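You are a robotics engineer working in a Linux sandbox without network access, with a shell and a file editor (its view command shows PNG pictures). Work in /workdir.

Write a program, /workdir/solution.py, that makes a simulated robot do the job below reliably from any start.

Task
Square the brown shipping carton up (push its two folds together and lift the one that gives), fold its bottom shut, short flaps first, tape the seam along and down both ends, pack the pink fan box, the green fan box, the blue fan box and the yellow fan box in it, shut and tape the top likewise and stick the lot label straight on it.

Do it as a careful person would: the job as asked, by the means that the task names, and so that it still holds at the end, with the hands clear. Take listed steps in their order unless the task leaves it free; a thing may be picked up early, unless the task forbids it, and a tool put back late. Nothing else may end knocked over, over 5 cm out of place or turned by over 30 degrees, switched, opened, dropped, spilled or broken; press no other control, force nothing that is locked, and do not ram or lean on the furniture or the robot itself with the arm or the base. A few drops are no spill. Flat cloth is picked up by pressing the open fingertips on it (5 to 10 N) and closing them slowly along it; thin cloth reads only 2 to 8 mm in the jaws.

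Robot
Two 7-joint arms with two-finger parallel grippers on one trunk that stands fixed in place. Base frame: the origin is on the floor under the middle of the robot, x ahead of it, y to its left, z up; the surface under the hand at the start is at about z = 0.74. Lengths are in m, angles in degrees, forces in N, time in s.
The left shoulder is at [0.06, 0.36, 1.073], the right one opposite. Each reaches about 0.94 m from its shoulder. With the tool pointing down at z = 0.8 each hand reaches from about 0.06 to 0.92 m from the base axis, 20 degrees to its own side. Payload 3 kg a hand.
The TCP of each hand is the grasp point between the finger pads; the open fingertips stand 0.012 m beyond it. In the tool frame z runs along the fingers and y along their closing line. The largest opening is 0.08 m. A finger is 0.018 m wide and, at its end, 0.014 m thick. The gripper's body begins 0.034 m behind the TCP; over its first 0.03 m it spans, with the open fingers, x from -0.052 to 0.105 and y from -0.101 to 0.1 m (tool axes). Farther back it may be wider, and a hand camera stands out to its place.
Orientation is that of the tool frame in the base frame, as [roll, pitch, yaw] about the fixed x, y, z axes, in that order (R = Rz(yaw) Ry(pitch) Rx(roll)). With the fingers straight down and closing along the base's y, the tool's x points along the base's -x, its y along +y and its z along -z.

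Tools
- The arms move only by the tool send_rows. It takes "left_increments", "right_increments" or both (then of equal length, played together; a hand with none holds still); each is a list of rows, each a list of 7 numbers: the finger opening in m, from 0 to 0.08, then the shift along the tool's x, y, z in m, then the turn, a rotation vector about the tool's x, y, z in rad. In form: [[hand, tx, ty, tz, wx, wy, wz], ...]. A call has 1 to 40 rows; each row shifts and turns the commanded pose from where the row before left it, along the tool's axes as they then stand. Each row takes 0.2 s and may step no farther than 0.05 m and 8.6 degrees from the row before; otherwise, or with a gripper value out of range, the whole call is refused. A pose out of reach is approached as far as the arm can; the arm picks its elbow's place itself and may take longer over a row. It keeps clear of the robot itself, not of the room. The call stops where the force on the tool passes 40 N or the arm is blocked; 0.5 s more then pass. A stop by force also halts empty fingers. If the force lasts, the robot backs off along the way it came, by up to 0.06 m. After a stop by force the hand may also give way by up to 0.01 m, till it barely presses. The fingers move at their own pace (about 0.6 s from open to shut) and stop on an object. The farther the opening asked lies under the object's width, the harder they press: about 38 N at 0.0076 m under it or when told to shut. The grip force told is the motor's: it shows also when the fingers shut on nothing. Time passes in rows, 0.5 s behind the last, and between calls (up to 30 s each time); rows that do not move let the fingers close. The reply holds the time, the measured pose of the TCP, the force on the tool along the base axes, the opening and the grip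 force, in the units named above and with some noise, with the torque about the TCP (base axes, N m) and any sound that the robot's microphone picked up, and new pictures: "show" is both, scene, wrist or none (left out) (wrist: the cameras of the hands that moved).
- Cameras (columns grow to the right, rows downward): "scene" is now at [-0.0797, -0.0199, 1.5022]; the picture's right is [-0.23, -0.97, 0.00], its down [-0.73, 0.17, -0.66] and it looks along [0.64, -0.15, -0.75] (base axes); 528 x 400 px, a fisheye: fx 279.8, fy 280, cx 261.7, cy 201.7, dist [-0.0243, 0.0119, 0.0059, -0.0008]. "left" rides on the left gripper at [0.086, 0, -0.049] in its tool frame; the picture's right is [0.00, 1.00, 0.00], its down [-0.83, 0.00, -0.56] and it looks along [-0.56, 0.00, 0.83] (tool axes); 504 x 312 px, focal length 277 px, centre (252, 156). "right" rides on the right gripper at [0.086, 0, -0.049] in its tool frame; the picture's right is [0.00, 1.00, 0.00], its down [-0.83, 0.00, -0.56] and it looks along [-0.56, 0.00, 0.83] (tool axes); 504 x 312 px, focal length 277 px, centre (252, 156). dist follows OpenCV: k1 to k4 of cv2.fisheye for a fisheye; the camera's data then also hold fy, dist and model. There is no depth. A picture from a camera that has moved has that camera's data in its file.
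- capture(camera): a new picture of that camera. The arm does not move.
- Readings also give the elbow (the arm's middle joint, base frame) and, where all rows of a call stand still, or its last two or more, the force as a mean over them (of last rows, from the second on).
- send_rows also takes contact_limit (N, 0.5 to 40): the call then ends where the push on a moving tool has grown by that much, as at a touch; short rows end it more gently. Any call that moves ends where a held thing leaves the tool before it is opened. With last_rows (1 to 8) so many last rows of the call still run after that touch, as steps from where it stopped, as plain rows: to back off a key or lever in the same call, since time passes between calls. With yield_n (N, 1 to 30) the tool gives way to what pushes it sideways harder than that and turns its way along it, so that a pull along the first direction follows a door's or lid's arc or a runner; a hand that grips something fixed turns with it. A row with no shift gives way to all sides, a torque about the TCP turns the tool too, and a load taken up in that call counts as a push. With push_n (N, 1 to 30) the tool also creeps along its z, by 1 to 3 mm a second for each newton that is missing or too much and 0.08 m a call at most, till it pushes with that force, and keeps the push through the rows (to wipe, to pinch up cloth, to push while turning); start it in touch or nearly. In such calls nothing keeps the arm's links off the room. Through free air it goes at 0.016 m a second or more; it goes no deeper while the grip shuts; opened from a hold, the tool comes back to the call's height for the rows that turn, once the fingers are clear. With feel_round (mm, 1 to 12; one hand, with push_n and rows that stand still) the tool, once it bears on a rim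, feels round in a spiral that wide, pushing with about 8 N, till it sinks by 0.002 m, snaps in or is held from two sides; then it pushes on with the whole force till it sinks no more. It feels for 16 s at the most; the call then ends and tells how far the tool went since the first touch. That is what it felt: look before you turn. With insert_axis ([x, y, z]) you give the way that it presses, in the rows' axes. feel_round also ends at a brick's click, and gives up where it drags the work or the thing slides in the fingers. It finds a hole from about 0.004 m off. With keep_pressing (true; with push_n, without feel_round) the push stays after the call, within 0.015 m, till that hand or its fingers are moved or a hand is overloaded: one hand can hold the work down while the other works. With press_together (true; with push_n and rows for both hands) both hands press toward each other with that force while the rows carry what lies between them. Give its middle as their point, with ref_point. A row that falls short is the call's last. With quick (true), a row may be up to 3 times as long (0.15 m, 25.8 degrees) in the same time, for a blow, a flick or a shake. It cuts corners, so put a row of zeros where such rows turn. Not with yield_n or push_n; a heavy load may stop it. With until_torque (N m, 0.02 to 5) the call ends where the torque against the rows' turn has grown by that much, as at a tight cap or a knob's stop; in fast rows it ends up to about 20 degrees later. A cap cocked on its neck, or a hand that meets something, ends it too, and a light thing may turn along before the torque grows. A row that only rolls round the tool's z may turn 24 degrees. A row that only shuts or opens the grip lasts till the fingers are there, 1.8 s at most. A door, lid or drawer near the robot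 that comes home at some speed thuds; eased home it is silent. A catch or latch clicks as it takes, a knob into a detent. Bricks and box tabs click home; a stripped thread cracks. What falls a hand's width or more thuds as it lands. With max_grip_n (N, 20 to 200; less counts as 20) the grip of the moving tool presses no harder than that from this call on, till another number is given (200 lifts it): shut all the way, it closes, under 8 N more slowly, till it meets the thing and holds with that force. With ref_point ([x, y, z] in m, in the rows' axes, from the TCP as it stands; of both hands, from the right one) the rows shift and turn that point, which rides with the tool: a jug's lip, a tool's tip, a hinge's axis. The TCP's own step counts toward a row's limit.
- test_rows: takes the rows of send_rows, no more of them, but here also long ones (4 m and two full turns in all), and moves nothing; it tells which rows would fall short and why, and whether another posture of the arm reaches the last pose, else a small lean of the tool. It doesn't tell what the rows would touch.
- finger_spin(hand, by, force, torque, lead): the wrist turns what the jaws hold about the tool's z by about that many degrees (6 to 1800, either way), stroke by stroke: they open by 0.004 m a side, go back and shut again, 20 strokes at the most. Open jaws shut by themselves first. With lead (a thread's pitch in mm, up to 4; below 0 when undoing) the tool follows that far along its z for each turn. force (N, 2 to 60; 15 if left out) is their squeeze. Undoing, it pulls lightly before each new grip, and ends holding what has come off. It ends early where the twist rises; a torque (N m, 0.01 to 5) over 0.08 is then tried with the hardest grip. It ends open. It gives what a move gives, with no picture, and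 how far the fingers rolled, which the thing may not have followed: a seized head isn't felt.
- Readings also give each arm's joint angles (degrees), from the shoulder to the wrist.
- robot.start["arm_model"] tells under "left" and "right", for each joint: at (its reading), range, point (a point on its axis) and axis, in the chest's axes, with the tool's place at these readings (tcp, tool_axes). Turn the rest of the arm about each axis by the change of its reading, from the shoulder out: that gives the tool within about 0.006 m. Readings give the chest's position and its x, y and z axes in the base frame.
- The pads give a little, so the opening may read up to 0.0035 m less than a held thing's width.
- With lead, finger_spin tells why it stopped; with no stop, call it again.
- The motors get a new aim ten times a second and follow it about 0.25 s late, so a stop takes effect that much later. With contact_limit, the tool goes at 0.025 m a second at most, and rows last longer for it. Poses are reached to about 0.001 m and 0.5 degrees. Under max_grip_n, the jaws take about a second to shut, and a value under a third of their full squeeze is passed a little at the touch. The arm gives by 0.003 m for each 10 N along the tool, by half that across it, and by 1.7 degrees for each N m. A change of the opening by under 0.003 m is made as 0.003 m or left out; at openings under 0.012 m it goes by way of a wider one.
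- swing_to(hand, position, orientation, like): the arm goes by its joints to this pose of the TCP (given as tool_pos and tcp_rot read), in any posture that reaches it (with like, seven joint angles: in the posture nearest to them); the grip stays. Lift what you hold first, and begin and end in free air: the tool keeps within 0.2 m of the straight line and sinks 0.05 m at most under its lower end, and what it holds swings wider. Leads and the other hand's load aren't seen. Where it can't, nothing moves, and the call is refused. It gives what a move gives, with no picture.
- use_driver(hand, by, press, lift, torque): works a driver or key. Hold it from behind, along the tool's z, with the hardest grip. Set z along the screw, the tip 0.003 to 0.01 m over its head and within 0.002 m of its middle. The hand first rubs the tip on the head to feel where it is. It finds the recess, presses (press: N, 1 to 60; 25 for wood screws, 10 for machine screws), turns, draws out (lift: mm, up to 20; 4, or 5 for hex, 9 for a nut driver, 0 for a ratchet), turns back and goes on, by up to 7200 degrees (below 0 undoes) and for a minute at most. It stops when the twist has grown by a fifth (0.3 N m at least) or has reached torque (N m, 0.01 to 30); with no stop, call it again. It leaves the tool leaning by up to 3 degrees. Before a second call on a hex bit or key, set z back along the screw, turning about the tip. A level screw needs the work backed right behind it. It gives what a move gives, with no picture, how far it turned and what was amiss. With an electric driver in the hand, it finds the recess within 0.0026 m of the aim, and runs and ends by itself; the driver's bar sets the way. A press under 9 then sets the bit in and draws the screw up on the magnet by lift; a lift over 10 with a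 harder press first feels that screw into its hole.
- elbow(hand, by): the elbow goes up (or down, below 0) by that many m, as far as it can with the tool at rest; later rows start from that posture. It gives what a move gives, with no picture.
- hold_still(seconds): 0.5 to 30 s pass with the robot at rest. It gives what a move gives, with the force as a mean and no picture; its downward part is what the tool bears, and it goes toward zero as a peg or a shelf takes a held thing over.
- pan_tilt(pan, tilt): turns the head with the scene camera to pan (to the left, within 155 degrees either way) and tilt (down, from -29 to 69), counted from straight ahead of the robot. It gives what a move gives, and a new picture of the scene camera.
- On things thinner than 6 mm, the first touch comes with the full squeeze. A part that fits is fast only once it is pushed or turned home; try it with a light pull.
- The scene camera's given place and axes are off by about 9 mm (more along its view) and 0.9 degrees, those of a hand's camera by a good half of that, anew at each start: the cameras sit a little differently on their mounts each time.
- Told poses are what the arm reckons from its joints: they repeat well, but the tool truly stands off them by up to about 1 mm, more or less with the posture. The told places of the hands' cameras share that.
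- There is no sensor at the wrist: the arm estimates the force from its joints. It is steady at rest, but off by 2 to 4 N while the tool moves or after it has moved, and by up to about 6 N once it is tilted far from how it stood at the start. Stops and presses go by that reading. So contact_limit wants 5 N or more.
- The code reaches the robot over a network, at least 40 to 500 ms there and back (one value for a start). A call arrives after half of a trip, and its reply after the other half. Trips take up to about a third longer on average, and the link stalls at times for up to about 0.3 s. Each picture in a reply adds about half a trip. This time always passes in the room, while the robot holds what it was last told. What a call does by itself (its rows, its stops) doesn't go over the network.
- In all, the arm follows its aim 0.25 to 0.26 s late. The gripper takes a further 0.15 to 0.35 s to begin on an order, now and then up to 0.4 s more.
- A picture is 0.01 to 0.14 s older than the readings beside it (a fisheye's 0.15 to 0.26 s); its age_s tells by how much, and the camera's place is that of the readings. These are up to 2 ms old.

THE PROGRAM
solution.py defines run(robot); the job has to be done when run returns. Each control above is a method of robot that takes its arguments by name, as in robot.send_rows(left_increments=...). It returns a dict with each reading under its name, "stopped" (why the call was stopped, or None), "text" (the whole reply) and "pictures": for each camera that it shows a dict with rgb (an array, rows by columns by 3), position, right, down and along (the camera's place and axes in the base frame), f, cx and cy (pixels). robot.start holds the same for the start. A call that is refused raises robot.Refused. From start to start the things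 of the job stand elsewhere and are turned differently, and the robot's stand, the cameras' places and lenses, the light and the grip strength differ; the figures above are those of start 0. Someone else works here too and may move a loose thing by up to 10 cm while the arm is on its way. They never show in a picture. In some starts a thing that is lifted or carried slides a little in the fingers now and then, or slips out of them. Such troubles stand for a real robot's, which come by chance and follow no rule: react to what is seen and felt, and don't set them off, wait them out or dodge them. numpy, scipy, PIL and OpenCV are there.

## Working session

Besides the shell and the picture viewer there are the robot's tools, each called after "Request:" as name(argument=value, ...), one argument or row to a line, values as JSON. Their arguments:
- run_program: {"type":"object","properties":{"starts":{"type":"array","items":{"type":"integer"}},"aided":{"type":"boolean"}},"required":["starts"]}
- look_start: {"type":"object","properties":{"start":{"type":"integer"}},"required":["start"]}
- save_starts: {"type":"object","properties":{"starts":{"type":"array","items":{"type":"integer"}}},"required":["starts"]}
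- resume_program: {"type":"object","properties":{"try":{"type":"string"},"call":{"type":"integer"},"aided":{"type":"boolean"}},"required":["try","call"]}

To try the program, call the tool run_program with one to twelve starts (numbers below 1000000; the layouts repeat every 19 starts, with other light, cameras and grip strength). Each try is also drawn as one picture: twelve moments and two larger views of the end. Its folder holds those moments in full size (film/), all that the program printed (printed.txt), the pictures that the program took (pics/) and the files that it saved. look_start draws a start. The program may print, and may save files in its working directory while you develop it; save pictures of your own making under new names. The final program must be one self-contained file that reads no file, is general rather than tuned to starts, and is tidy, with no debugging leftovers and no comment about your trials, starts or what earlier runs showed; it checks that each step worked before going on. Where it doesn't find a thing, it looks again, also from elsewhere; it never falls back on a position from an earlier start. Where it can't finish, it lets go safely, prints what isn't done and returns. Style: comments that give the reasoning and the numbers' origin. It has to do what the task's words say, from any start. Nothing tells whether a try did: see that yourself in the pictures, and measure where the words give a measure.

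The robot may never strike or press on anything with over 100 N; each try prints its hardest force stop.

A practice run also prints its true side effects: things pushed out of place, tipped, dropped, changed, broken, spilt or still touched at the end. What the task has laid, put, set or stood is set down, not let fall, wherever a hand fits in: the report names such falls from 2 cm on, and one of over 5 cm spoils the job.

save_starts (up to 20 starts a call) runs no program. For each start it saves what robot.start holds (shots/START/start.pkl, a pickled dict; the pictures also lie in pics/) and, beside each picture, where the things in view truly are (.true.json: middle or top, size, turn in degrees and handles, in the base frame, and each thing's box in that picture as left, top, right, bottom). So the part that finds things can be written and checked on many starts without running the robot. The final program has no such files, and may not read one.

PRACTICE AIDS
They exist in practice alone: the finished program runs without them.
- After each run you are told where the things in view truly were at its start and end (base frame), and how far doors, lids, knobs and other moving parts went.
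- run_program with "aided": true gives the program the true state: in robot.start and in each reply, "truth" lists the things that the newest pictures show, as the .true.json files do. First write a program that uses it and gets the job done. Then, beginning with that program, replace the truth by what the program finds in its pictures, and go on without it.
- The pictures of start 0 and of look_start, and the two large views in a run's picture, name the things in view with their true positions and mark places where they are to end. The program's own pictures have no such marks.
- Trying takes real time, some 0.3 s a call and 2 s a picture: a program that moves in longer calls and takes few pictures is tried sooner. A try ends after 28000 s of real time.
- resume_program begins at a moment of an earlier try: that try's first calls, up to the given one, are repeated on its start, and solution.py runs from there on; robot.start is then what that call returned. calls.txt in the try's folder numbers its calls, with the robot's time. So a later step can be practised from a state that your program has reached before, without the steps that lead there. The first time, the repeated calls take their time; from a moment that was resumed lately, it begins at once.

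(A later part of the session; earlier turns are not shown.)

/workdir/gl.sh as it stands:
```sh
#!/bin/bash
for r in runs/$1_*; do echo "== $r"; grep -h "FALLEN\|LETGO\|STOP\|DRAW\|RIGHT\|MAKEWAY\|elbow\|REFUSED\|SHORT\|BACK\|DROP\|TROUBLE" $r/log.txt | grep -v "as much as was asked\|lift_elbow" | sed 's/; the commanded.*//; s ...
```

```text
truly, at the start (base frame, m): pink fan box middle [0.693, -0.043, 0.759], turned -171.0 degrees; brown shipping carton inside top [0.547, -0.259, 0.828], turned -81.0 degrees; green fan box middle [0.694, 0.048, 0.759], turned 2.0 degrees; blue fan box middle [0.597, 0.21, 0.759], turned 145.0 degrees; yellow fan box middle [0.844, 0.184, 0.759], turned 107.0 degrees; lot label middle [0.833, -0.04, 0.815], turned -93.0 degrees; brown shipping carton left bottom flap middle [0.497, -0.232, 0.749], turned to 0.0 degrees (shut 90.0, open 0.0); brown shipping carton front bottom flap middle [0.499, -0.267, 0.742], turned to 0.0 degrees (shut 90.0, open 0.0); brown shipping carton left wall middle [0.586, -0.218, 0.749], turned to 2.0 degrees (shut 90.0, open 0.0); brown shipping carton back bottom flap middle [0.525, -0.435, 0.752], turned to 0.0 degrees (shut 90.0, open 0.0); brown shipping carton back wall middle [0.618, -0.42, 0.752], turned to 178.0 degrees (shut 90.0, open 0.0); brown shipping carton left top flap middle [0.675, -0.204, 0.749], turned to 0.0 degrees (shut 90.0, open 0.0); brown shipping carton front top flap middle [0.684, -0.238, 0.742], turned to 0.0 degrees (shut 90.0, open 0.0); brown shipping carton back top flap middle [0.71, -0.406, 0.752], turned to 0.0 degrees (shut 90.0, open 0.0)
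truly, at the end (base frame, m): brown shipping carton middle [0.655, -0.278, 0.792], turned -112.0 degrees; lot label middle [0.61, -0.266, 0.845], turned 157.0 degrees
truly, parts that move: brown shipping carton left bottom flap turns from 90 (shut) to 0 (open) degrees: 0 at the start, 0 to 148.8 on the way, 89.7 at the end; brown shipping carton front bottom flap turns from 90 (shut) to 0 (open) degrees: 0 at the start, 0 to 90.3 on the way, 90.1 at the end; brown shipping carton left wall turns from 90 (shut) to 0 (open) degrees: 2 at the start, 2 to 134.4 on the way, 88.2 at the end; brown shipping carton back bottom flap turns from 90 (shut) to 0 (open) degrees: 0 at the start, 0 to 90.3 on the way, 90 at the end; brown shipping carton back wall turns from 90 (shut) to 0 (open) degrees: 178 at the start, 45.6 to 178 on the way, 91.8 at the end; brown shipping carton left top flap turns from 90 (shut) to 0 (open) degrees: 0 at the start, 0 to 95.8 on the way, 89.9 at the end; brown shipping carton front top flap turns from 90 (shut) to 0 (open) degrees: 0 at the start, 0 to 90.3 on the way, 90.2 at the end; brown shipping carton back top flap turns from 90 (shut) to 0 (open) degrees: 0 at the start, 0 to 90.3 on the way, 90.2 at the end
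all steps done 1751.8

start 76: the program ran to its end; ended at 1585 s after 693 calls; force stops 0; side effects: none; picture: runs/125_start76/film.png
truly, at the start (base frame, m): pink fan box middle [0.613, -0.118, 0.759], turned -167.0 degrees; brown shipping carton inside top [0.474, -0.298, 0.828], turned -88.0 degrees; green fan box middle [0.51, -0.023, 0.759], turned 9.0 degrees; blue fan box middle [0.646, 0.09, 0.759], turned 178.0 degrees; yellow fan box middle [0.855, 0.087, 0.759], turned -49.0 degrees; lot label middle [0.762, -0.162, 0.815], turned -75.0 degrees; brown shipping carton left wall middle [0.517, -0.261, 0.749], turned to 2.0 degrees (shut 90.0, open 0.0); brown shipping carton left bottom flap middle [0.427, -0.265, 0.749], turned to 0.0 degrees (shut 90.0, open 0.0); brown shipping carton front bottom flap middle [0.425, -0.3, 0.742], turned to 0.0 degrees (shut 90.0, open 0.0); brown shipping carton left top flap middle [0.607, -0.257, 0.749], turned to 0.0 degrees (shut 90.0, open 0.0); brown shipping carton front top flap middle [0.612, -0.292, 0.742], turned to 0.0 degrees (shut 90.0, open 0.0); brown shipping carton back wall middle [0.526, -0.466, 0.752], turned to 178.0 degrees (shut 90.0, open 0.0); brown shipping carton back bottom flap middle [0.432, -0.47, 0.752], turned to 0.0 degrees (shut 90.0, open 0.0); brown shipping carton back top flap middle [0.62, -0.462, 0.752], turned to 0.0 degrees (shut 90.0, open 0.0); label feeder middle [0.787, -0.156, 0.777], turned -75.0 degrees
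truly, at the end (base frame, m): brown shipping carton middle [0.623, -0.013, 0.792], turned -112.0 degrees; lot label middle [0.58, -0.003, 0.845], turned 158.0 degrees
truly, parts that move: brown shipping carton left wall turns from 90 (shut) to 0 (open) degrees: 2 at the start, 2 to 134.6 on the way, 88.7 at the end; brown shipping carton left bottom flap turns from 90 (shut) to 0 (open) degrees: 0 at the start, 0 to 150.1 on the way, 89.7 at the end; brown shipping carton front bottom flap turns from 90 (shut) to 0 (open) degrees: 0 at the start, 0 to 90.3 on the way, 90.1 at the end; brown shipping carton left top flap turns from 90 (shut) to 0 (open) degrees: 0 at the start, 0 to 93.1 on the way, 89.8 at the end; brown shipping carton front top flap turns from 90 (shut) to 0 (open) degrees: 0 at the start, 0 to 90.3 on the way, 90 at the end; brown shipping carton back wall turns from 90 (shut) to 0 (open) degrees: 178 at the start, 45.4 to 178 on the way, 91.3 at the end; brown shipping carton back bottom flap turns from 90 (shut) to 0 (open) degrees: 0 at the start, 0 to 90.4 on the way, 90 at the end; brown shipping carton back top flap turns from 90 (shut) to 0 (open) degrees: 0 at the start, -0.2 to 90.3 on the way, 90 at the end
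all steps done 1584.7

start 77: the program ran to its end; ended at 1532 s after 632 calls; force stops 0; side effects: none; picture: runs/125_start77/film.png
truly, at the start (base frame, m): brown shipping carton middle [0.462, -0.144, 0.742], turned -88.0 degrees; pink fan box middle [0.398, 0.064, 0.759], turned 102.0 degrees; brown shipping carton inside top [0.417, -0.145, 0.828], turned -88.0 degrees; green fan box middle [0.539, 0.058, 0.759], turned -1.0 degrees; blue fan box middle [0.525, 0.198, 0.759], turned 21.0 degrees; yellow fan box middle [0.72, 0.128, 0.759], turned -143.0 degrees; lot label middle [0.678, -0.048, 0.815], turned -76.0 degrees; brown shipping carton back top flap middle [0.561, -0.31, 0.752], turned to 0.0 degrees (shut 90.0, open 0.0); brown shipping carton back wall middle [0.467, -0.313, 0.752], turned to 178.0 degrees (shut 90.0, open 0.0); brown shipping carton front top flap middle [0.555, -0.141, 0.742], turned to 0.0 degrees (shut 90.0, open 0.0); brown shipping carton left top flap middle [0.55, -0.106, 0.749], turned to 0.0 degrees (shut 90.0, open 0.0); leaflet middle [0.894, -0.254, 0.873], turned -88.0 degrees; brown shipping carton left wall middle [0.461, -0.108, 0.749], turned to 2.0 degrees (shut 90.0, open 0.0); brown shipping carton back bottom flap middle [0.373, -0.316, 0.752], turned to 0.0 degrees (shut 90.0, open 0.0); label feeder middle [0.703, -0.042, 0.777], turned -76.0 degrees; brown shipping carton front bottom flap middle [0.368, -0.146, 0.742], turned to 0.0 degrees (shut 90.0, open 0.0)
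truly, at the end (base frame, m): brown shipping carton middle [0.53, -0.328, 0.792], turned -107.0 degrees; lot label middle [0.484, -0.321, 0.845], turned 163.0 degrees; brown shipping carton right top flap middle [0.422, -0.381, 0.839], turned to 89.9 degrees (shut 90.0, open 0.0); brown shipping carton right wall middle [0.411, -0.422, 0.792], turned to 87.8 degrees (shut 90.0, open 0.0); brown shipping carton back top flap middle [0.403, -0.296, 0.843], turned to 90.2 degrees (shut 90.0, open 0.0); brown shipping carton front top flap middle [0.488, -0.315, 0.843], turned to 90.2 degrees (shut 90.0, open 0.0); red tape gun middle [0.537, -0.581, 0.769], turned 8.0 degrees
truly, parts that move: brown shipping carton back top flap turns from 90 (shut) to 0 (open) degrees: 0 at the start, -0.1 to 90.3 on the way, 90.2 at the end; brown shipping carton back wall turns from 90 (shut) to 0 (open) degrees: 178 at the start, 45.8 to 178 on the way, 92.2 at the end; brown shipping carton front top flap turns from 90 (shut) to 0 (open) degrees: 0 at the start, 0 to 90.3 on the way, 90.2 at the end; brown shipping carton left top flap turns from 90 (shut) to 0 (open) degrees: 0 at the start, -0.1 to 95.2 on the way, 89.9 at the end; brown shipping carton left wall turns from 90 (shut) to 0 (open) degrees: 2 at the start, 2 to 134.2 on the way, 87.8 at the end; brown shipping carton back bottom flap turns from 90 (shut) to 0 (open) degrees: 0 at the start, 0 to 90.3 on the way, 90 at the end; brown shipping carton front bottom flap turns from 90 (shut) to 0 (open) degrees: 0 at the start, 0 to 90.3 on the way, 90.1 at the end; brown shipping carton left bottom flap turns from 90 (shut) to 0 (open) degrees: 0 at the start, 0 to 150.4 on the way, 89.7 at the end
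all steps done 1531.3

start 79: the program ran to its end; ended at 1406 s after 639 calls; force stops 2, the hardest at 43 N; side effects: none; picture: runs/125_start79/film.png
truly, at the start (base frame, m): brown shipping carton middle [0.512, -0.11, 0.742], turned -93.0 degrees; pink fan box middle [0.436, 0.089, 0.759], turned 3.0 degrees; brown shipping carton inside top [0.468, -0.108, 0.828], turned -93.0 degrees; green fan box middle [0.597, 0.103, 0.759], turned -99.0 degrees; blue fan box middle [0.509, 0.209, 0.759], turned 102.0 degrees; yellow fan box middle [0.648, 0.31, 0.759], turned 150.0 degrees; lot label middle [0.684, 0.078, 0.815], turned -84.0 degrees; brown shipping carton front top flap middle [0.606, -0.115, 0.742], turned to 0.0 degrees (shut 90.0, open 0.0); brown shipping carton back top flap middle [0.598, -0.284, 0.752], turned to 0.0 degrees (shut 90.0, open 0.0); brown shipping carton left top flap middle [0.604, -0.079, 0.749], turned to 0.0 degrees (shut 90.0, open 0.0); brown shipping carton back wall middle [0.504, -0.28, 0.752], turned to 178.0 degrees (shut 90.0, open 0.0); brown shipping carton left wall middle [0.514, -0.075, 0.749], turned to 2.0 degrees (shut 90.0, open 0.0); brown shipping carton front bottom flap middle [0.418, -0.106, 0.742], turned to 0.0 degrees (shut 90.0, open 0.0); brown shipping carton left bottom flap middle [0.424, -0.071, 0.749], turned to 0.0 degrees (shut 90.0, open 0.0); brown shipping carton back bottom flap middle [0.41, -0.275, 0.752], turned to 0.0 degrees (shut 90.0, open 0.0); label feeder middle [0.71, 0.081, 0.777], turned -84.0 degrees
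truly, at the end (base frame, m): brown shipping carton middle [0.548, -0.226, 0.792], turned -103.0 degrees; lot label middle [0.504, -0.224, 0.845], turned 166.0 degrees; brown shipping carton right top flap middle [0.444, -0.286, 0.839], turned to 89.9 degrees (shut 90.0, open 0.0)
truly, parts that move: brown shipping carton front top flap turns from 90 (shut) to 0 (open) degrees: 0 at the start, -0.1 to 90.3 on the way, 90.2 at the end; brown shipping carton back top flap turns from 90 (shut) to 0 (open) degrees: 0 at the start, -0.2 to 90.3 on the way, 90.2 at the end; brown shipping carton left top flap turns from 90 (shut) to 0 (open) degrees: 0 at the start, 0 to 94 on the way, 89.9 at the end; brown shipping carton back wall turns from 90 (shut) to 0 (open) degrees: 178 at the start, 46.3 to 178 on the way, 92 at the end; brown shipping carton left wall turns from 90 (shut) to 0 (open) degrees: 2 at the start, 2 to 133.7 on the way, 88 at the end; brown shipping carton front bottom flap turns from 90 (shut) to 0 (open) degrees: 0 at the start, 0 to 90.3 on the way, 90.1 at the end; brown shipping carton left bottom flap turns from 90 (shut) to 0 (open) degrees: 0 at the start, 0 to 150.8 on the way, 89.8 at the end; brown shipping carton back bottom flap turns from 90 (shut) to 0 (open) degrees: 0 at the start, 0 to 90.3 on the way, 90 at the end
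Trying again because a move ended early (stopped in row 10 (right hand): the force on the tool passed its limit at 40 N (the readings are from after the stop); the commanded pose is now the measured one).
Trying again because a move ended early (stopped in row 14 (right hand): the force on the tool passed its limit at 43 N (the readings are from after the stop); the commanded pose is now the measured one).
all steps done 1406.4

start 87: the program ran to its end; ended at 1676 s after 750 calls; force stops 4, the hardest at 53 N; side effects: none; picture: runs/125_start87/film.png
truly, at the start (base frame, m): brown shipping carton middle [0.556, -0.142, 0.742], turned -72.0 degrees; pink fan box middle [0.527, 0.043, 0.759], turned 14.0 degrees; brown shipping carton inside top [0.513, -0.155, 0.829], turned -72.0 degrees; green fan box middle [0.532, 0.174, 0.759], turned -177.0 degrees; blue fan box middle [0.536, 0.272, 0.759], turned -157.0 degrees; yellow fan box middle [0.693, 0.316, 0.759], turned -75.0 degrees; lot label middle [0.727, 0.063, 0.815], turned -76.0 degrees; brown shipping carton back wall middle [0.607, -0.304, 0.752], turned to 178.0 degrees (shut 90.0, open 0.0); brown shipping carton back bottom flap middle [0.517, -0.332, 0.752], turned to 0.0 degrees (shut 90.0, open 0.0); brown shipping carton back top flap middle [0.696, -0.276, 0.752], turned to 0.0 degrees (shut 90.0, open 0.0); brown shipping carton left wall middle [0.545, -0.108, 0.749], turned to 2.0 degrees (shut 90.0, open 0.0); brown shipping carton front bottom flap middle [0.466, -0.17, 0.742], turned to 0.0 degrees (shut 90.0, open 0.0); brown shipping carton front top flap middle [0.645, -0.114, 0.742], turned to 0.0 degrees (shut 90.0, open 0.0); brown shipping carton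 left bottom flap middle [0.459, -0.136, 0.749], turned to 0.0 degrees (shut 90.0, open 0.0); brown shipping carton left top flap middle [0.631, -0.081, 0.749], turned to 0.0 degrees (shut 90.0, open 0.0); red tape gun middle [0.599, -0.503, 0.769], turned 24.0 degrees
truly, at the end (base frame, m): brown shipping carton middle [0.565, -0.238, 0.792], turned -109.0 degrees; lot label middle [0.523, -0.226, 0.845], turned 162.0 degrees; brown shipping carton right top flap middle [0.456, -0.287, 0.839], turned to 89.7 degrees (shut 90.0, open 0.0)
truly, parts that move: brown shipping carton back wall turns from 90 (shut) to 0 (open) degrees: 178 at the start, 45 to 178 on the way, 91.9 at the end; brown shipping carton back bottom flap turns from 90 (shut) to 0 (open) degrees: 0 at the start, 0 to 90.3 on the way, 90 at the end; brown shipping carton back top flap turns from 90 (shut) to 0 (open) degrees: 0 at the start, 0 to 90.3 on the way, 90 at the end; brown shipping carton left wall turns from 90 (shut) to 0 (open) degrees: 2 at the start, 2 to 135 on the way, 88.1 at the end; brown shipping carton front bottom flap turns from 90 (shut) to 0 (open) degrees: 0 at the start, 0 to 90.3 on the way, 90.1 at the end; brown shipping carton front top flap turns from 90 (shut) to 0 (open) degrees: 0 at the start, 0 to 90.3 on the way, 90 at the end; brown shipping carton left bottom flap turns from 90 (shut) to 0 (open) degrees: 0 at the start, 0 to 149.7 on the way, 89.7 at the end; brown shipping carton left top flap turns from 90 (shut) to 0 (open) degrees: 0 at the start, -0.1 to 92.1 on the way, 89.8 at the end
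Trying again because a move ended early (stopped in row 3 (right hand): the force on the tool passed its limit at 53 N (the readings are from after the stop); the commanded pose is now the measured one).
Trying again because a move ended early (stopped in row 2 (right hand): the force on the tool passed its limit at 40 N (the readings are from after the stop); the commanded pose is now the measured one).
Trying again because a move ended early (stopped in row 4 (right hand): the force on the tool passed its limit at 46 N (the readings are from after the stop); the commanded pose is now the measured one).
TROUBLE in 15 stick the label on : a move ended early (stopped in row 10 (right hand): the force on the tool passed its limit at 40 N (the readings are from after the stop); the commanded pose is now the measured one)

start 88: the program ran to its end; ended at 1460 s after 729 calls; force stops 0; side effects: none; picture: runs/125_start88/film.png
truly, at the start (base frame, m): pink fan box middle [0.439, 0.101, 0.759], turned 125.0 degrees; brown shipping carton inside top [0.43, -0.242, 0.828], turned -73.0 degrees; green fan box middle [0.473, -0.032, 0.759], turned -13.0 degrees; blue fan box middle [0.6, 0.217, 0.759], turned -1.0 degrees; yellow fan box middle [0.758, 0.126, 0.759], turned -173.0 degrees; lot label middle [0.706, -0.045, 0.815], turned -118.0 degrees; brown shipping carton back top flap middle [0.613, -0.363, 0.752], turned to 0.0 degrees (shut 90.0, open 0.0); brown shipping carton back wall middle [0.523, -0.391, 0.752], turned to 178.0 degrees (shut 90.0, open 0.0); brown shipping carton front top flap middle [0.563, -0.201, 0.742], turned to 0.0 degrees (shut 90.0, open 0.0); brown shipping carton left top flap middle [0.549, -0.169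, 0.749], turned to 0.0 degrees (shut 90.0, open 0.0); brown shipping carton left wall middle [0.463, -0.195, 0.749], turned to 2.0 degrees (shut 90.0, open 0.0); brown shipping carton back bottom flap middle [0.433, -0.419, 0.752], turned to 0.0 degrees (shut 90.0, open 0.0); brown shipping carton front bottom flap middle [0.383, -0.256, 0.742], turned to 0.0 degrees (shut 90.0, open 0.0); brown shipping carton left bottom flap middle [0.377, -0.222, 0.749], turned to 0.0 degrees (shut 90.0, open 0.0); label feeder middle [0.729, -0.057, 0.777], turned -118.0 degrees; leaflet middle [0.931, -0.337, 0.873], turned -89.0 degrees
truly, at the end (base frame, m): brown shipping carton middle [0.486, -0.141, 0.876], turned -61.0 degrees; pink fan box middle [0.439, 0.102, 0.759], turned 125.0 degrees; brown shipping carton inside top [0.562, -0.099, 0.921], turned -61.0 degrees; green fan box middle [0.779, 0.23, 0.759], turned 0.0 degrees; blue fan box middle [0.6, 0.217, 0.759], turned -1.0 degrees; yellow fan box middle [0.758, 0.126, 0.759], turned -173.0 degrees
truly, parts that move: brown shipping carton back top flap turns from 90 (shut) to 0 (open) degrees: 0 at the start, -0.3 to 2.4 on the way, 2.3 at the end; brown shipping carton back wall turns from 90 (shut) to 0 (open) degrees: 178 at the start, 47.3 to 178 on the way, 91.9 at the end; brown shipping carton front top flap turns from 90 (shut) to 0 (open) degrees: 0 at the start, 0 to 2.3 on the way, 1.2 at the end; brown shipping carton left top flap turns from 90 (shut) to 0 (open) degrees: 0 at the start, 0 to 1.1 on the way, 1.1 at the end; brown shipping carton left wall turns from 90 (shut) to 0 (open) degrees: 2 at the start, 2 to 132.7 on the way, 88.1 at the end; brown shipping carton back bottom flap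 turns from 90 (shut) to 0 (open) degrees: 0 at the start, 0 to 90.4 on the way, 90.3 at the end; brown shipping carton front bottom flap turns from 90 (shut) to 0 (open) degrees: 0 at the start, 0 to 90.3 on the way, 90.3 at the end; brown shipping carton left bottom flap turns from 90 (shut) to 0 (open) degrees: 0 at the start, 0 to 149.6 on the way, 90.8 at the end
Trying again because the tape gun has slipped out.
Trying again because a move ended early (stopped in row 9 (right hand): the held thing left the tool; the commanded pose is now the measured one).
Trying again because there is no room for the fingers at the tape gun.
TROUBLE in 5 tape the bottom : there is no room for the hands at the carton

start 90: the program ran to its end; ended at 1273 s after 614 calls; force stops 0; side effects: none; picture: runs/125_start90/film.png
truly, at the start (base frame, m): brown shipping carton middle [0.595, -0.135, 0.742], turned -90.0 degrees; pink fan box middle [0.593, 0.056, 0.759], turned 149.0 degrees; brown shipping carton inside top [0.55, -0.135, 0.828], turned -90.0 degrees; green fan box middle [0.796, 0.265, 0.759], turned -15.0 degrees; blue fan box middle [0.485, 0.261, 0.759], turned -62.0 degrees; yellow fan box middle [0.62, 0.31, 0.759], turned 162.0 degrees; lot label middle [0.745, 0.08, 0.815], turned -90.0 degrees; brown shipping carton left wall middle [0.595, -0.1, 0.749], turned to 2.0 degrees (shut 90.0, open 0.0); brown shipping carton left bottom flap middle [0.505, -0.1, 0.749], turned to 0.0 degrees (shut 90.0, open 0.0); brown shipping carton front bottom flap middle [0.501, -0.135, 0.742], turned to 0.0 degrees (shut 90.0, open 0.0); brown shipping carton left top flap middle [0.685, -0.1, 0.749], turned to 0.0 degrees (shut 90.0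, open 0.0); brown shipping carton front top flap middle [0.689, -0.135, 0.742], turned to 0.0 degrees (shut 90.0, open 0.0); brown shipping carton back wall middle [0.595, -0.305, 0.752], turned to 178.0 degrees (shut 90.0, open 0.0); brown shipping carton back bottom flap middle [0.501, -0.305, 0.752], turned to 0.0 degrees (shut 90.0, open 0.0); brown shipping carton back top flap middle [0.689, -0.305, 0.752], turned to 0.0 degrees (shut 90.0, open 0.0); label feeder middle [0.771, 0.08, 0.777], turned -90.0 degrees
truly, at the end (base frame, m): brown shipping carton middle [0.614, -0.216, 0.792], turned -102.0 degrees; lot label middle [0.568, -0.218, 0.845], turned 168.0 degrees
truly, parts that move: brown shipping carton left wall turns from 90 (shut) to 0 (open) degrees: 2 at the start, 2 to 134.3 on the way, 87.8 at the end; brown shipping carton left bottom flap turns from 90 (shut) to 0 (open) degrees: 0 at the start, 0 to 148.5 on the way, 89.7 at the end; brown shipping carton front bottom flap turns from 90 (shut) to 0 (open) degrees: 0 at the start, 0 to 90.3 on the way, 90.1 at the end; brown shipping carton left top flap turns from 90 (shut) to 0 (open) degrees: 0 at the start, 0 to 93.3 on the way, 89.7 at the end; brown shipping carton front top flap turns from 90 (shut) to 0 (open) degrees: 0 at the start, 0 to 90.3 on the way, 90 at the end; brown shipping carton back wall turns from 90 (shut) to 0 (open) degrees: 178 at the start, 45.7 to 178 on the way, 92.2 at the end; brown shipping carton back bottom flap turns from 90 (shut) to 0 (open) degrees: 0 at the start, 0 to 90.3 on the way, 90 at the end; brown shipping carton back top flap turns from 90 (shut) to 0 (open) degrees: 0 at the start, 0 to 90.3 on the way, 90 at the end
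all steps done 1273.2

start 92: the program ran to its end; ended at 1125 s after 518 calls; force stops 0; side effects: none; picture: runs/125_start92/film.png
truly, at the start (base frame, m): pink fan box middle [0.431, 0.01, 0.759], turned -11.0 degrees; brown shipping carton inside top [0.451, -0.217, 0.828], turned -4.0 degrees; green fan box middle [0.467, 0.1, 0.759], turned 6.0 degrees; blue fan box middle [0.566, 0.188, 0.759], turned -166.0 degrees; yellow fan box middle [0.808, 0.133, 0.759], turned -78.0 degrees; lot label middle [0.616, 0.032, 0.815], turned -78.0 degrees; brown shipping carton back wall middle [0.624, -0.184, 0.752], turned to 178.0 degrees (shut 90.0, open 0.0); brown shipping carton back bottom flap middle [0.617, -0.278, 0.752], turned to 0.0 degrees (shut 90.0, open 0.0); label feeder middle [0.642, 0.037, 0.777], turned -78.0 degrees; brown shipping carton back top flap middle [0.63, -0.091, 0.752], turned to 0.0 degrees (shut 90.0, open 0.0); leaflet middle [0.839, -0.327, 0.873], turned -98.0 degrees; brown shipping carton front bottom flap middle [0.448, -0.266, 0.742], turned to 0.0 degrees (shut 90.0, open 0.0); brown shipping carton left wall middle [0.419, -0.17, 0.749], turned to 2.0 degrees (shut 90.0, open 0.0); brown shipping carton left bottom flap middle [0.413, -0.26, 0.749], turned to 0.0 degrees (shut 90.0, open 0.0); brown shipping carton front top flap middle [0.461, -0.079, 0.742], turned to 0.0 degrees (shut 90.0, open 0.0); brown shipping carton left top flap middle [0.426, -0.08, 0.749], turned to 0.0 degrees (shut 90.0, open 0.0)
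truly, at the end (base frame, m): brown shipping carton middle [0.348, -0.196, 0.876], turned -90.0 degrees; pink fan box middle [0.6, 0.319, 0.759], turned 0.0 degrees; brown shipping carton inside top [0.435, -0.195, 0.921], turned -90.0 degrees; green fan box middle [0.421, 0.26, 0.759], turned 0.0 degrees; blue fan box middle [0.566, 0.188, 0.759], turned -166.0 degrees; yellow fan box middle [0.808, 0.133, 0.759], turned -78.0 degrees; lot label middle [0.616, 0.032, 0.815], turned -78.0 degrees; brown shipping carton right wall middle [0.436, -0.319, 0.876], turned to 88.8 degrees (shut 90.0, open 0.0); brown shipping carton right bottom flap middle [0.436, -0.276, 0.922], turned to 92.1 degrees (shut 90.0, open 0.0); red tape gun middle [0.498, -0.542, 0.769], turned 9.0 degrees
truly, parts that move: brown shipping carton back wall turns from 90 (shut) to 0 (open) degrees: 178 at the start, 46.2 to 178 on the way, 91.2 at the end; brown shipping carton back bottom flap turns from 90 (shut) to 0 (open) degrees: 0 at the start, 0 to 90.4 on the way, 90.4 at the end; brown shipping carton back top flap turns from 90 (shut) to 0 (open) degrees: 0 at the start, 0 to 3.4 on the way, 0.6 at the end; brown shipping carton front bottom flap turns from 90 (shut) to 0 (open) degrees: 0 at the start, 0 to 90.3 on the way, 90.3 at the end; brown shipping carton left wall turns from 90 (shut) to 0 (open) degrees: 2 at the start, 2 to 133.8 on the way, 88.8 at the end; brown shipping carton left bottom flap turns from 90 (shut) to 0 (open) degrees: 0 at the start, 0 to 150.7 on the way, 91.6 at the end; brown shipping carton front top flap turns from 90 (shut) to 0 (open) degrees: 0 at the start, 0 to 2.1 on the way, 1.9 at the end; brown shipping carton left top flap turns from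 90 (shut) to 0 (open) degrees: 0 at the start, 0 to 0.4 on the way, 0.3 at the end
Trying again because a move ended early (left hand out of reach, approached as far as the arm can).
Trying again because a move ended early (left hand out of reach, approached as far as the arm can).
Trying again because a move ended early (left hand out of reach, approached as far as the arm can).
TROUBLE in 5 tape the bottom : a move ended early (left hand out of reach, approached as far as the arm can)

start 74: the program ran to its end; ended at 1696 s after 773 calls; force stops 0; side effects: none; picture: runs/125_start74/film.png
truly, at the start (base frame, m): brown shipping carton middle [0.63, -0.227, 0.742], turned -88.0 degrees; pink fan box middle [0.515, -0.002, 0.759], turned 30.0 degrees; brown shipping carton inside top [0.585, -0.229, 0.828], turned -88.0 degrees; green fan box middle [0.585, 0.135, 0.759], turned -2.0 degrees; blue fan box middle [0.63, 0.252, 0.759], turned 162.0 degrees; yellow fan box middle [0.833, 0.141, 0.759], turned -14.0 degrees; lot label middle [0.761, -0.011, 0.815], turned -116.0 degrees; brown shipping carton left bottom flap middle [0.538, -0.196, 0.749], turned to 0.0 degrees (shut 90.0, open 0.0); brown shipping carton front bottom flap middle [0.536, -0.231, 0.742], turned to 0.0 degrees (shut 90.0, open 0.0); brown shipping carton left wall middle [0.628, -0.192, 0.749], turned to 2.0 degrees (shut 90.0, open 0.0); brown shipping carton back bottom flap middle [0.543, -0.401, 0.752], turned to 0.0 degrees (shut 90.0, open 0.0); brown shipping carton back wall middle [0.636, -0.397, 0.752], turned to 178.0 degrees (shut 90.0, open 0.0); brown shipping carton left top flap middle [0.718, -0.188, 0.749], turned to 0.0 degrees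 (shut 90.0, open 0.0); brown shipping carton front top flap middle [0.723, -0.223, 0.742], turned to 0.0 degrees (shut 90.0, open 0.0); brown shipping carton back top flap middle [0.73, -0.393, 0.752], turned to 0.0 degrees (shut 90.0, open 0.0)
truly, at the end (base frame, m): brown shipping carton middle [0.622, -0.232, 0.792], turned -106.0 degrees; lot label middle [0.425, 0.433, 1.078], turned 129.0 degrees
truly, parts that move: brown shipping carton left bottom flap turns from 90 (shut) to 0 (open) degrees: 0 at the start, 0 to 151.9 on the way, 89.8 at the end; brown shipping carton front bottom flap turns from 90 (shut) to 0 (open) degrees: 0 at the start, 0 to 90.4 on the way, 90.1 at the end; brown shipping carton left wall turns from 90 (shut) to 0 (open) degrees: 2 at the start, 2 to 135 on the way, 88.5 at the end; brown shipping carton back bottom flap turns from 90 (shut) to 0 (open) degrees: 0 at the start, 0 to 90.4 on the way, 90.1 at the end; brown shipping carton back wall turns from 90 (shut) to 0 (open) degrees: 178 at the start, 45 to 178 on the way, 91.5 at the end; brown shipping carton left top flap turns from 90 (shut) to 0 (open) degrees: 0 at the start, 0 to 93 on the way, 90 at the end; brown shipping carton front top flap turns from 90 (shut) to 0 (open) degrees: 0 at the start, 0 to 90.3 on the way, 90.3 at the end; brown shipping carton back top flap turns from 90 (shut) to 0 (open) degrees: 0 at the start, -0.2 to 90.3 on the way, 90.3 at the end
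Trying again because the left arm finds no way to [0.72 0.01 1.1 ].
Trying again because the label was not found.
Trying again because the label was not found.
TROUBLE in 15 stick the label on : the label was not found
```

```bash
cd /workdir; ./gl.sh 125 175 14 | tr -s ' ' | sed 's/ thud//; s/<run_path>\.//; s/a move ended early //; s/the robot refused a call.*//' | grep -v "^LETGO.*left the tool" | uniq | cut -c1-165
```

```text
== runs/125_start61
 430.3 tape_from_left>start_strip:2197 R [ 0.507 -0.038 1.18 ] F[-1 0 1] o0.000 J[-18 -7 48 109 16 74 36] STOP row 14 : the held thing left the tool
 REFUSED swing_to 
LETGO Trouble: the right arm finds no way to [0.38 0.27 1.13] ['tape:2232', 'recover_gun:2098', 'look:2094']
 REFUSED swing_to 
LETGO Trouble: the right arm finds no way to [0.38 0.27 1.13] ['tape:2232', 'recover_gun:2098', 'look:2094']
 REFUSED swing_to 
LETGO Trouble: the right arm finds no way to [0.38 0.27 1.13] ['tape:2232', 'recover_gun:2098', 'look:2094']
TROUBLE the right arm finds no way to [0.38 0.27 1.13]
== runs/125_start63
 637.0 return_gun>carry:1593 R [ 0.767 -0.526 1.075] F[ 1 2 -1] o0.000 J[-12 26 -3 85 12 59 -46] STOP row 4 : the held thing left the tool
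FALLEN ['p066_scene'] [ 0.742 -0.361 0.769] z [ 0.01 -0.01 -1. ] | true [0.745, -0.359, 0.767] -52.0 176
RIGHT [ 0.671 -0.256 0.767] [ 0.12 -0.14 -0.98] [ 0.66 -0.73 0.18]
MAKEWAY (array([ 0.58 , 0.0027, 76.4028]), 25)
FALLEN ['p089_scene'] [ 0.764 -0.349 0.768] z [-0.08 -0.04 -1. ] | true [0.767, -0.348, 0.767] -78.0 176
RIGHT [ 0.744 -0.224 0.765] [-0.03 -0.2 -0.98] [ 0.29 -0.94 0.18]
MAKEWAY (array([ 0.62 , 0.0639, 78.514 ]), 25)
FALLEN ['p112_scene'] [ 0.793 -0.352 0.765] z [-0.03 -0.1 -0.99] | true [0.792, -0.349, 0.767] -106.0 176
DRAW [ 0.808 -0.181 0.769] [ 0.07 0.42 -0.91] [-0.03 -0.15 0. ]
FALLEN ['p123_scene'] [ 0.793 -0.439 0.766] z [-0.02 -0.07 -1. ] | true [0.792, -0.436, 0.767] -105.0 176
DRAW [ 0.809 -0.264 0.77 ] [-0. -0. -1.] [-0.03 -0.15 0. ]
FALLEN ['p134_scene'] [ 0.794 -0.439 0.767] z [ 0.02 -0.09 -1. ] | true [0.793, -0.437, 0.767] -107.0 176
DRAW [ 0.809 -0.263 0.77 ] [-0. -0. -1.] [-0.02 -0.11 0. ]
== runs/125_start64
 110.8 set_box_down>carry_box:1749 L [ 0.544 -0.118 0.87 ] F[ 0 0 -1] o0.035 J[39 37 6 96 -5 48 47] STOP row 5 (left hand): the held thing left the tool
 454.7 measure_hold>carry:1593 R [ 0.625 -0.506 1.064] F[ 0 -1 1] o0.000 J[ 7 2 -24 120 16 50 -62] STOP row 9 : the held thing left the tool
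FALLEN ['p056_scene'] [ 0.551 -0.473 0.793] z [ 0.38 0.92 -0. ] | true [0.549, -0.473, 0.789] -23.0 90
DRAW [ 0.541 -0.565 0.833] [ 0. 0. -1.] [0.06 0.1 0. ]
FALLEN ['p067_scene'] [ 0.586 -0.37 0.765] z [ 0.06 0.01 -1. ] | true [0.585, -0.371, 0.767] 14.0 176
RIGHT [ 0.46 -0.38 0.762] [ 0.23 0.05 -0.97] [0.95 0.2 0.24]
MAKEWAY (array([ 0.558 , -0.1019, 70.1935]), 25)
FALLEN ['p083_scene'] [ 0.587 -0.37 0.765] z [ 0.04 0.01 -1. ] | true [0.585, -0.371, 0.767] 14.0 176
RIGHT [ 0.461 -0.383 0.762] [ 0.21 0.05 -0.98] [0.95 0.23 0.22]
 1810.3 tape>tape_from_right:2222 R [ 0.526 -0.498 1.131] F[0 0 1] o0.000 J[-52 -15 28 124 21 70 -32] STOP row 7 : the held thing left the tool
FALLEN ['p207_scene'] [ 0.423 -0.354 0.782] z [ 0.16 0.99 -0. ] | true [0.422, -0.356, 0.781] -10.0 90
LETGO NoRoom: there is no room for the hands at the carton ['tape:2232', 'recover_gun:2110', 'make_way:2086']
== runs/125_start72
== runs/125_start74
 1471.2 rise>glide:1567 L [0.722 0.009 1.08 ] F[ 0 2 -1] o0.000 J[ 38 40 -19 62 -162 -33 -97] SHORT left hand out of reach, approached as far as the arm can row 4
 REFUSED swing_to 
LETGO Trouble: the left arm finds no way to [0.72 0.01 1.1 ] ['stick_label:2372', 'peel_label:2346', 'park:1600']
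LETGO Trouble: the label was not found ['stick_label:2372', 'peel_label:2330', 'sight_label:2321']
TROUBLE the label was not found
== runs/125_start76
 139.7 set_box_down>carry_box:1749 L [ 0.554 -0.13 0.85 ] F[ 0 0 -3] o0.038 J[47 41 -3 92 2 46 57] STOP row 4 (left hand): the held thing left the tool
 992.8 set_box_down>carry_box:1749 L [0.832 0.113 0.852] F[0 0 0] o0.032 J[ 13 60 7 61 1 49 -34] STOP row 5 (left hand): the held thing left the tool
== runs/125_start77
== runs/125_start79
 1328.1 attempt>stick_label:2378 R [ 0.508 -0.206 0.86 ] F[-4 -2 4] o0.030 J[-44 18 59 148 33 13 -95] STOP row 10 : passed its limit at 40 N 
LETGO un_path>.Trouble: (row 10 : passed its limit at 40 N 
 1359.0 attempt>stick_label:2378 R [ 0.504 -0.224 0.86 ] F[-3 0 4] o0.030 J[ -44 15 58 148 40 16 -103] STOP row 14 : passed its limit at 43 N 
LETGO un_path>.Trouble: (row 14 : passed its limit at 43 N 
== runs/125_start87
 1445.3 peel_label>drag:1818 L [ 0.492 -0.122 0.859] F[-2 0 3] o0.000 J[ 31 30 15 119 -26 13 -160] R [ 0.459 -0.295 0.857] F[-2 3 -3] o0.010 J[ 14 2 -4 156 
LETGO run_path>.Trouble: (row 3 : passed its limit at 53 N 
 1497.0 peel_label>drag:1818 L [ 0.493 -0.122 0.859] F[-2 -1 1] o0.000 J[ 32 30 14 119 -25 13 -161] R [ 0.46 -0.296 0.857] F[-1 1 -1] o0.000 J[ 6 2 3 155 
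LETGO run_path>.Trouble: (row 2 : passed its limit at 40 N 
 1550.3 peel_label>drag:1818 L [ 0.506 -0.132 0.859] F[-1 -1 1] o0.000 J[ 32 32 14 115 -24 14 -163] R [ 0.474 -0.306 0.857] F[-4 2 3] o0.000 J[ 6 3 2 153 
LETGO run_path>.Trouble: (row 4 : passed its limit at 46 N 
 1662.2 attempt>stick_label:2378 R [ 0.533 -0.195 0.86 ] F[-1 2 -2] o0.030 J[-31 18 49 144 38 12 -93] STOP row 10 : passed its limit at 40 N 
LETGO un_path>.Trouble: (row 10 : passed its limit at 40 N 
TROUBLE (row 10 : passed its limit at 40 N 
== runs/125_start88
 361.1 pick_gun>take_gun:2055 R [ 0.532 -0.654 0.827] F[2 0 2] o0.020 J[-32 24 0 126 1 30 -16] STOP row 7 : the held thing left the tool
LETGO Dropped: the tape gun has slipped out ['tape:2238', 'pick_gun:2074']
FALLEN ['p041_scene'] [ 0.645 -0.671 0.767] z [0. 0.04 1. ] | true [0.642, -0.669, 0.769] -17.0 0
 603.4 tape>tape_from_right:2222 R [ 0.524 -0.478 1.202] F[-1 0 0] o0.000 J[-108 50 117 112 -31 92 15] STOP row 9 : the held thing left the tool
FALLEN ['p069_scene'] [ 0.421 -0.38 0.785] z [ 0.5 0.87 -0. ] | true [0.418, -0.38, 0.782] -30.0 90
DRAW [ 0.402 -0.485 0.832] [ 0. 0. -1.] [0.06 0.1 0. ]
FALLEN ['p080_scene'] [ 0.431 -0.36 0.788] z [ 0.45 0.89 -0. ] | true [0.428, -0.357, 0.783] -26.0 90
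DRAW [ 0.29 -0.439 0.833] [-0.4 -0.14 -0.91] [0.1 0.04 0. ]
FALLEN ['p091_scene'] [ 0.429 -0.362 0.787] z [0.41 0.91 0. ] | true [0.428, -0.36, 0.783] -23.0 90
DRAW [ 0.328 -0.489 0.833] [-0.32 -0.27 -0.91] [0.08 0.07 0. ]
FALLEN ['p102_scene'] [ 0.43 -0.359 0.785] z [0.36 0.93 0. ] | true [0.427, -0.359, 0.782] -23.0 90
DRAW [ 0.33 -0.485 0.831] [-0.32 -0.27 -0.91] [0.08 0.07 0. ]
FALLEN ['p113_scene'] [ 0.429 -0.36 0.785] z [ 0.36 0.93 -0. ] | true [0.427, -0.359, 0.782] -21.0 90
== runs/125_start90
== runs/125_start92
 714.2 start_strip>hold_carton:2177 L [ 0.435 -0.137 1.011] F[ 1 0 -2] o0.080 J[-107 -9 164 133 33 -2 -209] SHORT left hand out of reach, approached as far as th
LETGO FellShort: (left hand out of reach, approached as far as the arm can) ['tape:2247', 'tape_from_right:2223', 'start_strip:2195']
 836.8 start_strip>hold_carton:2177 L [ 0.434 -0.136 1.01 ] F[3 1 0] o0.080 J[-107 -9 165 133 34 -2 -210] SHORT left hand out of reach, approached as far as the a
LETGO FellShort: (left hand out of reach, approached as far as the arm can) ['tape:2247', 'tape_from_right:2223', 'start_strip:2195']
 960.3 start_strip>hold_carton:2177 L [ 0.433 -0.137 1.011] F[0 1 0] o0.080 J[-105 -9 163 134 32 -2 -208] SHORT left hand out of reach, approached as far as the a
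LETGO FellShort: (left hand out of reach, approached as far as the arm can) ['tape:2247', 'tape_from_right:2223', 'start_strip:2195']
 1078.0 start_strip>hold_carton:2177 L [ 0.434 -0.136 1.01 ] F[2 1 0] o0.080 J[-106 -9 164 133 34 -2 -209] SHORT left hand out of reach, approached as far as the 
LETGO FellShort: (left hand out of reach, approached as far as the arm can) ['tape:2247', 'tape_from_right:2223', 'start_strip:2195']
TROUBLE (left hand out of reach, approached as far as the arm can)
```

```bash
cd /workdir && f(){ grep -v "^FIT" $1 | sed 's/send_ //; s/; the commanded.*//; s/(the readings.*//; s/the robot refused a call.*//; s/ F\[[^]]*\]//g' | tr -s ' ' | cut -c1-140 | uniq -c; }; f runs/125_start74/log.txt | grep -A14 " 1471.2 " | head -16; echo; f runs/125_start92/log.txt | grep -B4 " 714.2 "; grep -n "^def holding" -A14 src/e_poses.py | cut -d- -f2- | cut -c1-170; grep -n "^def dragging" -A16 src/e_poses.py | cut -d- -f2- | cut -c1-170
```

```text
      1  1471.2 rise>glide:1567 L [0.722 0.009 1.08 ] o0.000 J[ 38 40 -19 62 -162 -33 -97] SHORT left hand out of reach, approached as far as the ar
      4  REFUSED swing_to 
      1  1474.6 swing rise>glide:1569 L [ 0.848 -0.02 1.247] o0.000 J[ 38 40 -18 62 -163 23 -97] 
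      3  REFUSED swing_to 
      1  1476.5 swing rise>glide:1569 R [ 0.36 -0.58 1.16] o0.080 J[-32 -34 -3 138 -2 76 -74] 
      1  REFUSED swing_to 
      1  1477.8 swing rise>glide:1569 L [ 0.848 -0.02 1.247] o0.000 J[ 38 40 -18 62 -163 23 -97] 
      3  REFUSED swing_to 
      1 LETGO <run_path>.Trouble: the left arm finds no way to [0.72 0.01 1.1 ] ['stick_label:2372', 'peel_label:2346', 'park:1600']
      1  1486.9 swing park>fly:1580 L [0.4 0.4 1.14] o0.000 J[ -6 -40 0 145 0 74 -56] 
      1  1487.9 park>fly:1582 L [0.399 0.4 1.14 ] o0.000 J[ -6 -40 0 145 0 75 -57] 
      1  1491.3 swing measure>fly:1580 L [ 0.591 -0.028 1.146] o0.000 J[ 37 16 -4 86 9 75 -75] 
      1  1493.8 swing measure>fly:1580 R [ 0.485 -0.392 1.146] o0.080 J[ -7 -25 -1 134 8 70 -84] 
      1  1496.1 measure>fly:1582 L [ 0.591 -0.028 1.146] o0.080 J[ 37 16 -4 87 9 75 -75] R [ 0.485 -0.39 1.146] o0.080 J[ -7 -25 0 134 8 70 -84] 
      1  1499.5 swing park>fly:1580 R [ 0.36 -0.58 1.16] o0.080 J[-32 -34 -3 138 -2 76 -74] 

      1  706.0 tape>tape_from_right:2222 R [ 0.435 -0.362 1.202] o0.022 J[ 17 -38 -9 136 -16 77 -168] 
      1  707.0 elbow start_strip>lift_elbow:587 R [ 0.435 -0.362 1.202] o0.022 J[ 17 -38 -9 136 -16 77 -168] SHORT right hand out of reach, approach
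      1  710.5 swing hold_carton>fly:1580 L [ 0.305 -0.137 1.019] o0.080 J[ -7 -8 71 148 -5 -5 -164] 
      1  712.7 hold_carton>fly:1582 L [ 0.435 -0.137 1.021] o0.080 J[-108 -8 165 133 34 -1 -210] 
      1  714.2 start_strip>hold_carton:2177 L [ 0.435 -0.137 1.011] o0.080 J[-107 -9 164 133 33 -2 -209] SHORT left hand out of reach, approached as
153:def holding(spot, stance, along, angle, off=0.0):
    """The left hand astride the seam, leaning out of the gun's way, a finger on each long flap as these stand at an angle.

    Fingers that had to slide on the flaps would jam them like an arch or drag the carton along. So the hand turns and
    shuts to keep each finger on one point of its flap, 0.074 from the hinge and 0.023 before or behind the hand's middle.
    """
    across = HINGE_ACROSS - 0.074 * sind(angle)
    middle, e, _ = axes(spot, LEVELS[stance][2] + 0.074 * cosd(angle) + off)
    away = -heading(spot[2] + bearing((across, 0.023)))
    return tip_at(middle + e * along, frame(leaning(away, 40), away), min(0.08, 2 * math.hypot(across, 0.023)), -EDGE)


def standing_by(spot, stance):
    """Where the left hand waits while the gun passes. It leans in line with its arm, for an unmistakable posture."""
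    middle, e, f = axes(spot, LEVELS[stance][2] + 0.06)
23:def dragging(start, goal, share, height, offset=(0, 0)):
    """Both hands' shut fingers on a carton that is dragged, about a point off its middle; they are abreast half way.

    The left hand leans for more reach, and the right one turns its thin side to it.
    """
    middle = axes(shifted(start + (goal - start) * share, *offset), height)[0]
    across = 80 + (goal[2] - start[2]) * (share - 0.5)
    left, right = (middle + side * 0.09 * heading(across) for side in (1, -1))
    away = heading(bearing(left - SHOULDER["left"]))
    return {"left": tip_at(left, frame(leaning(away, 20), away), 0.0, -EDGE), "right": tip_at(right, down(across), 0.0)}


def at_fold(side, spot, along, height, lean, flank):
    """A point of the fingers' flank (x, z in the tool's frame) at a fold of the carton; the hand leans to the left."""
    middle, e, f = axes(spot, height)
    R = frame(leaning(-e, lean), side * e)
    return Pose(middle + e * along - f * 0.015 - R @ [flank[0], 0, flank[1]], R, 0.04)
```

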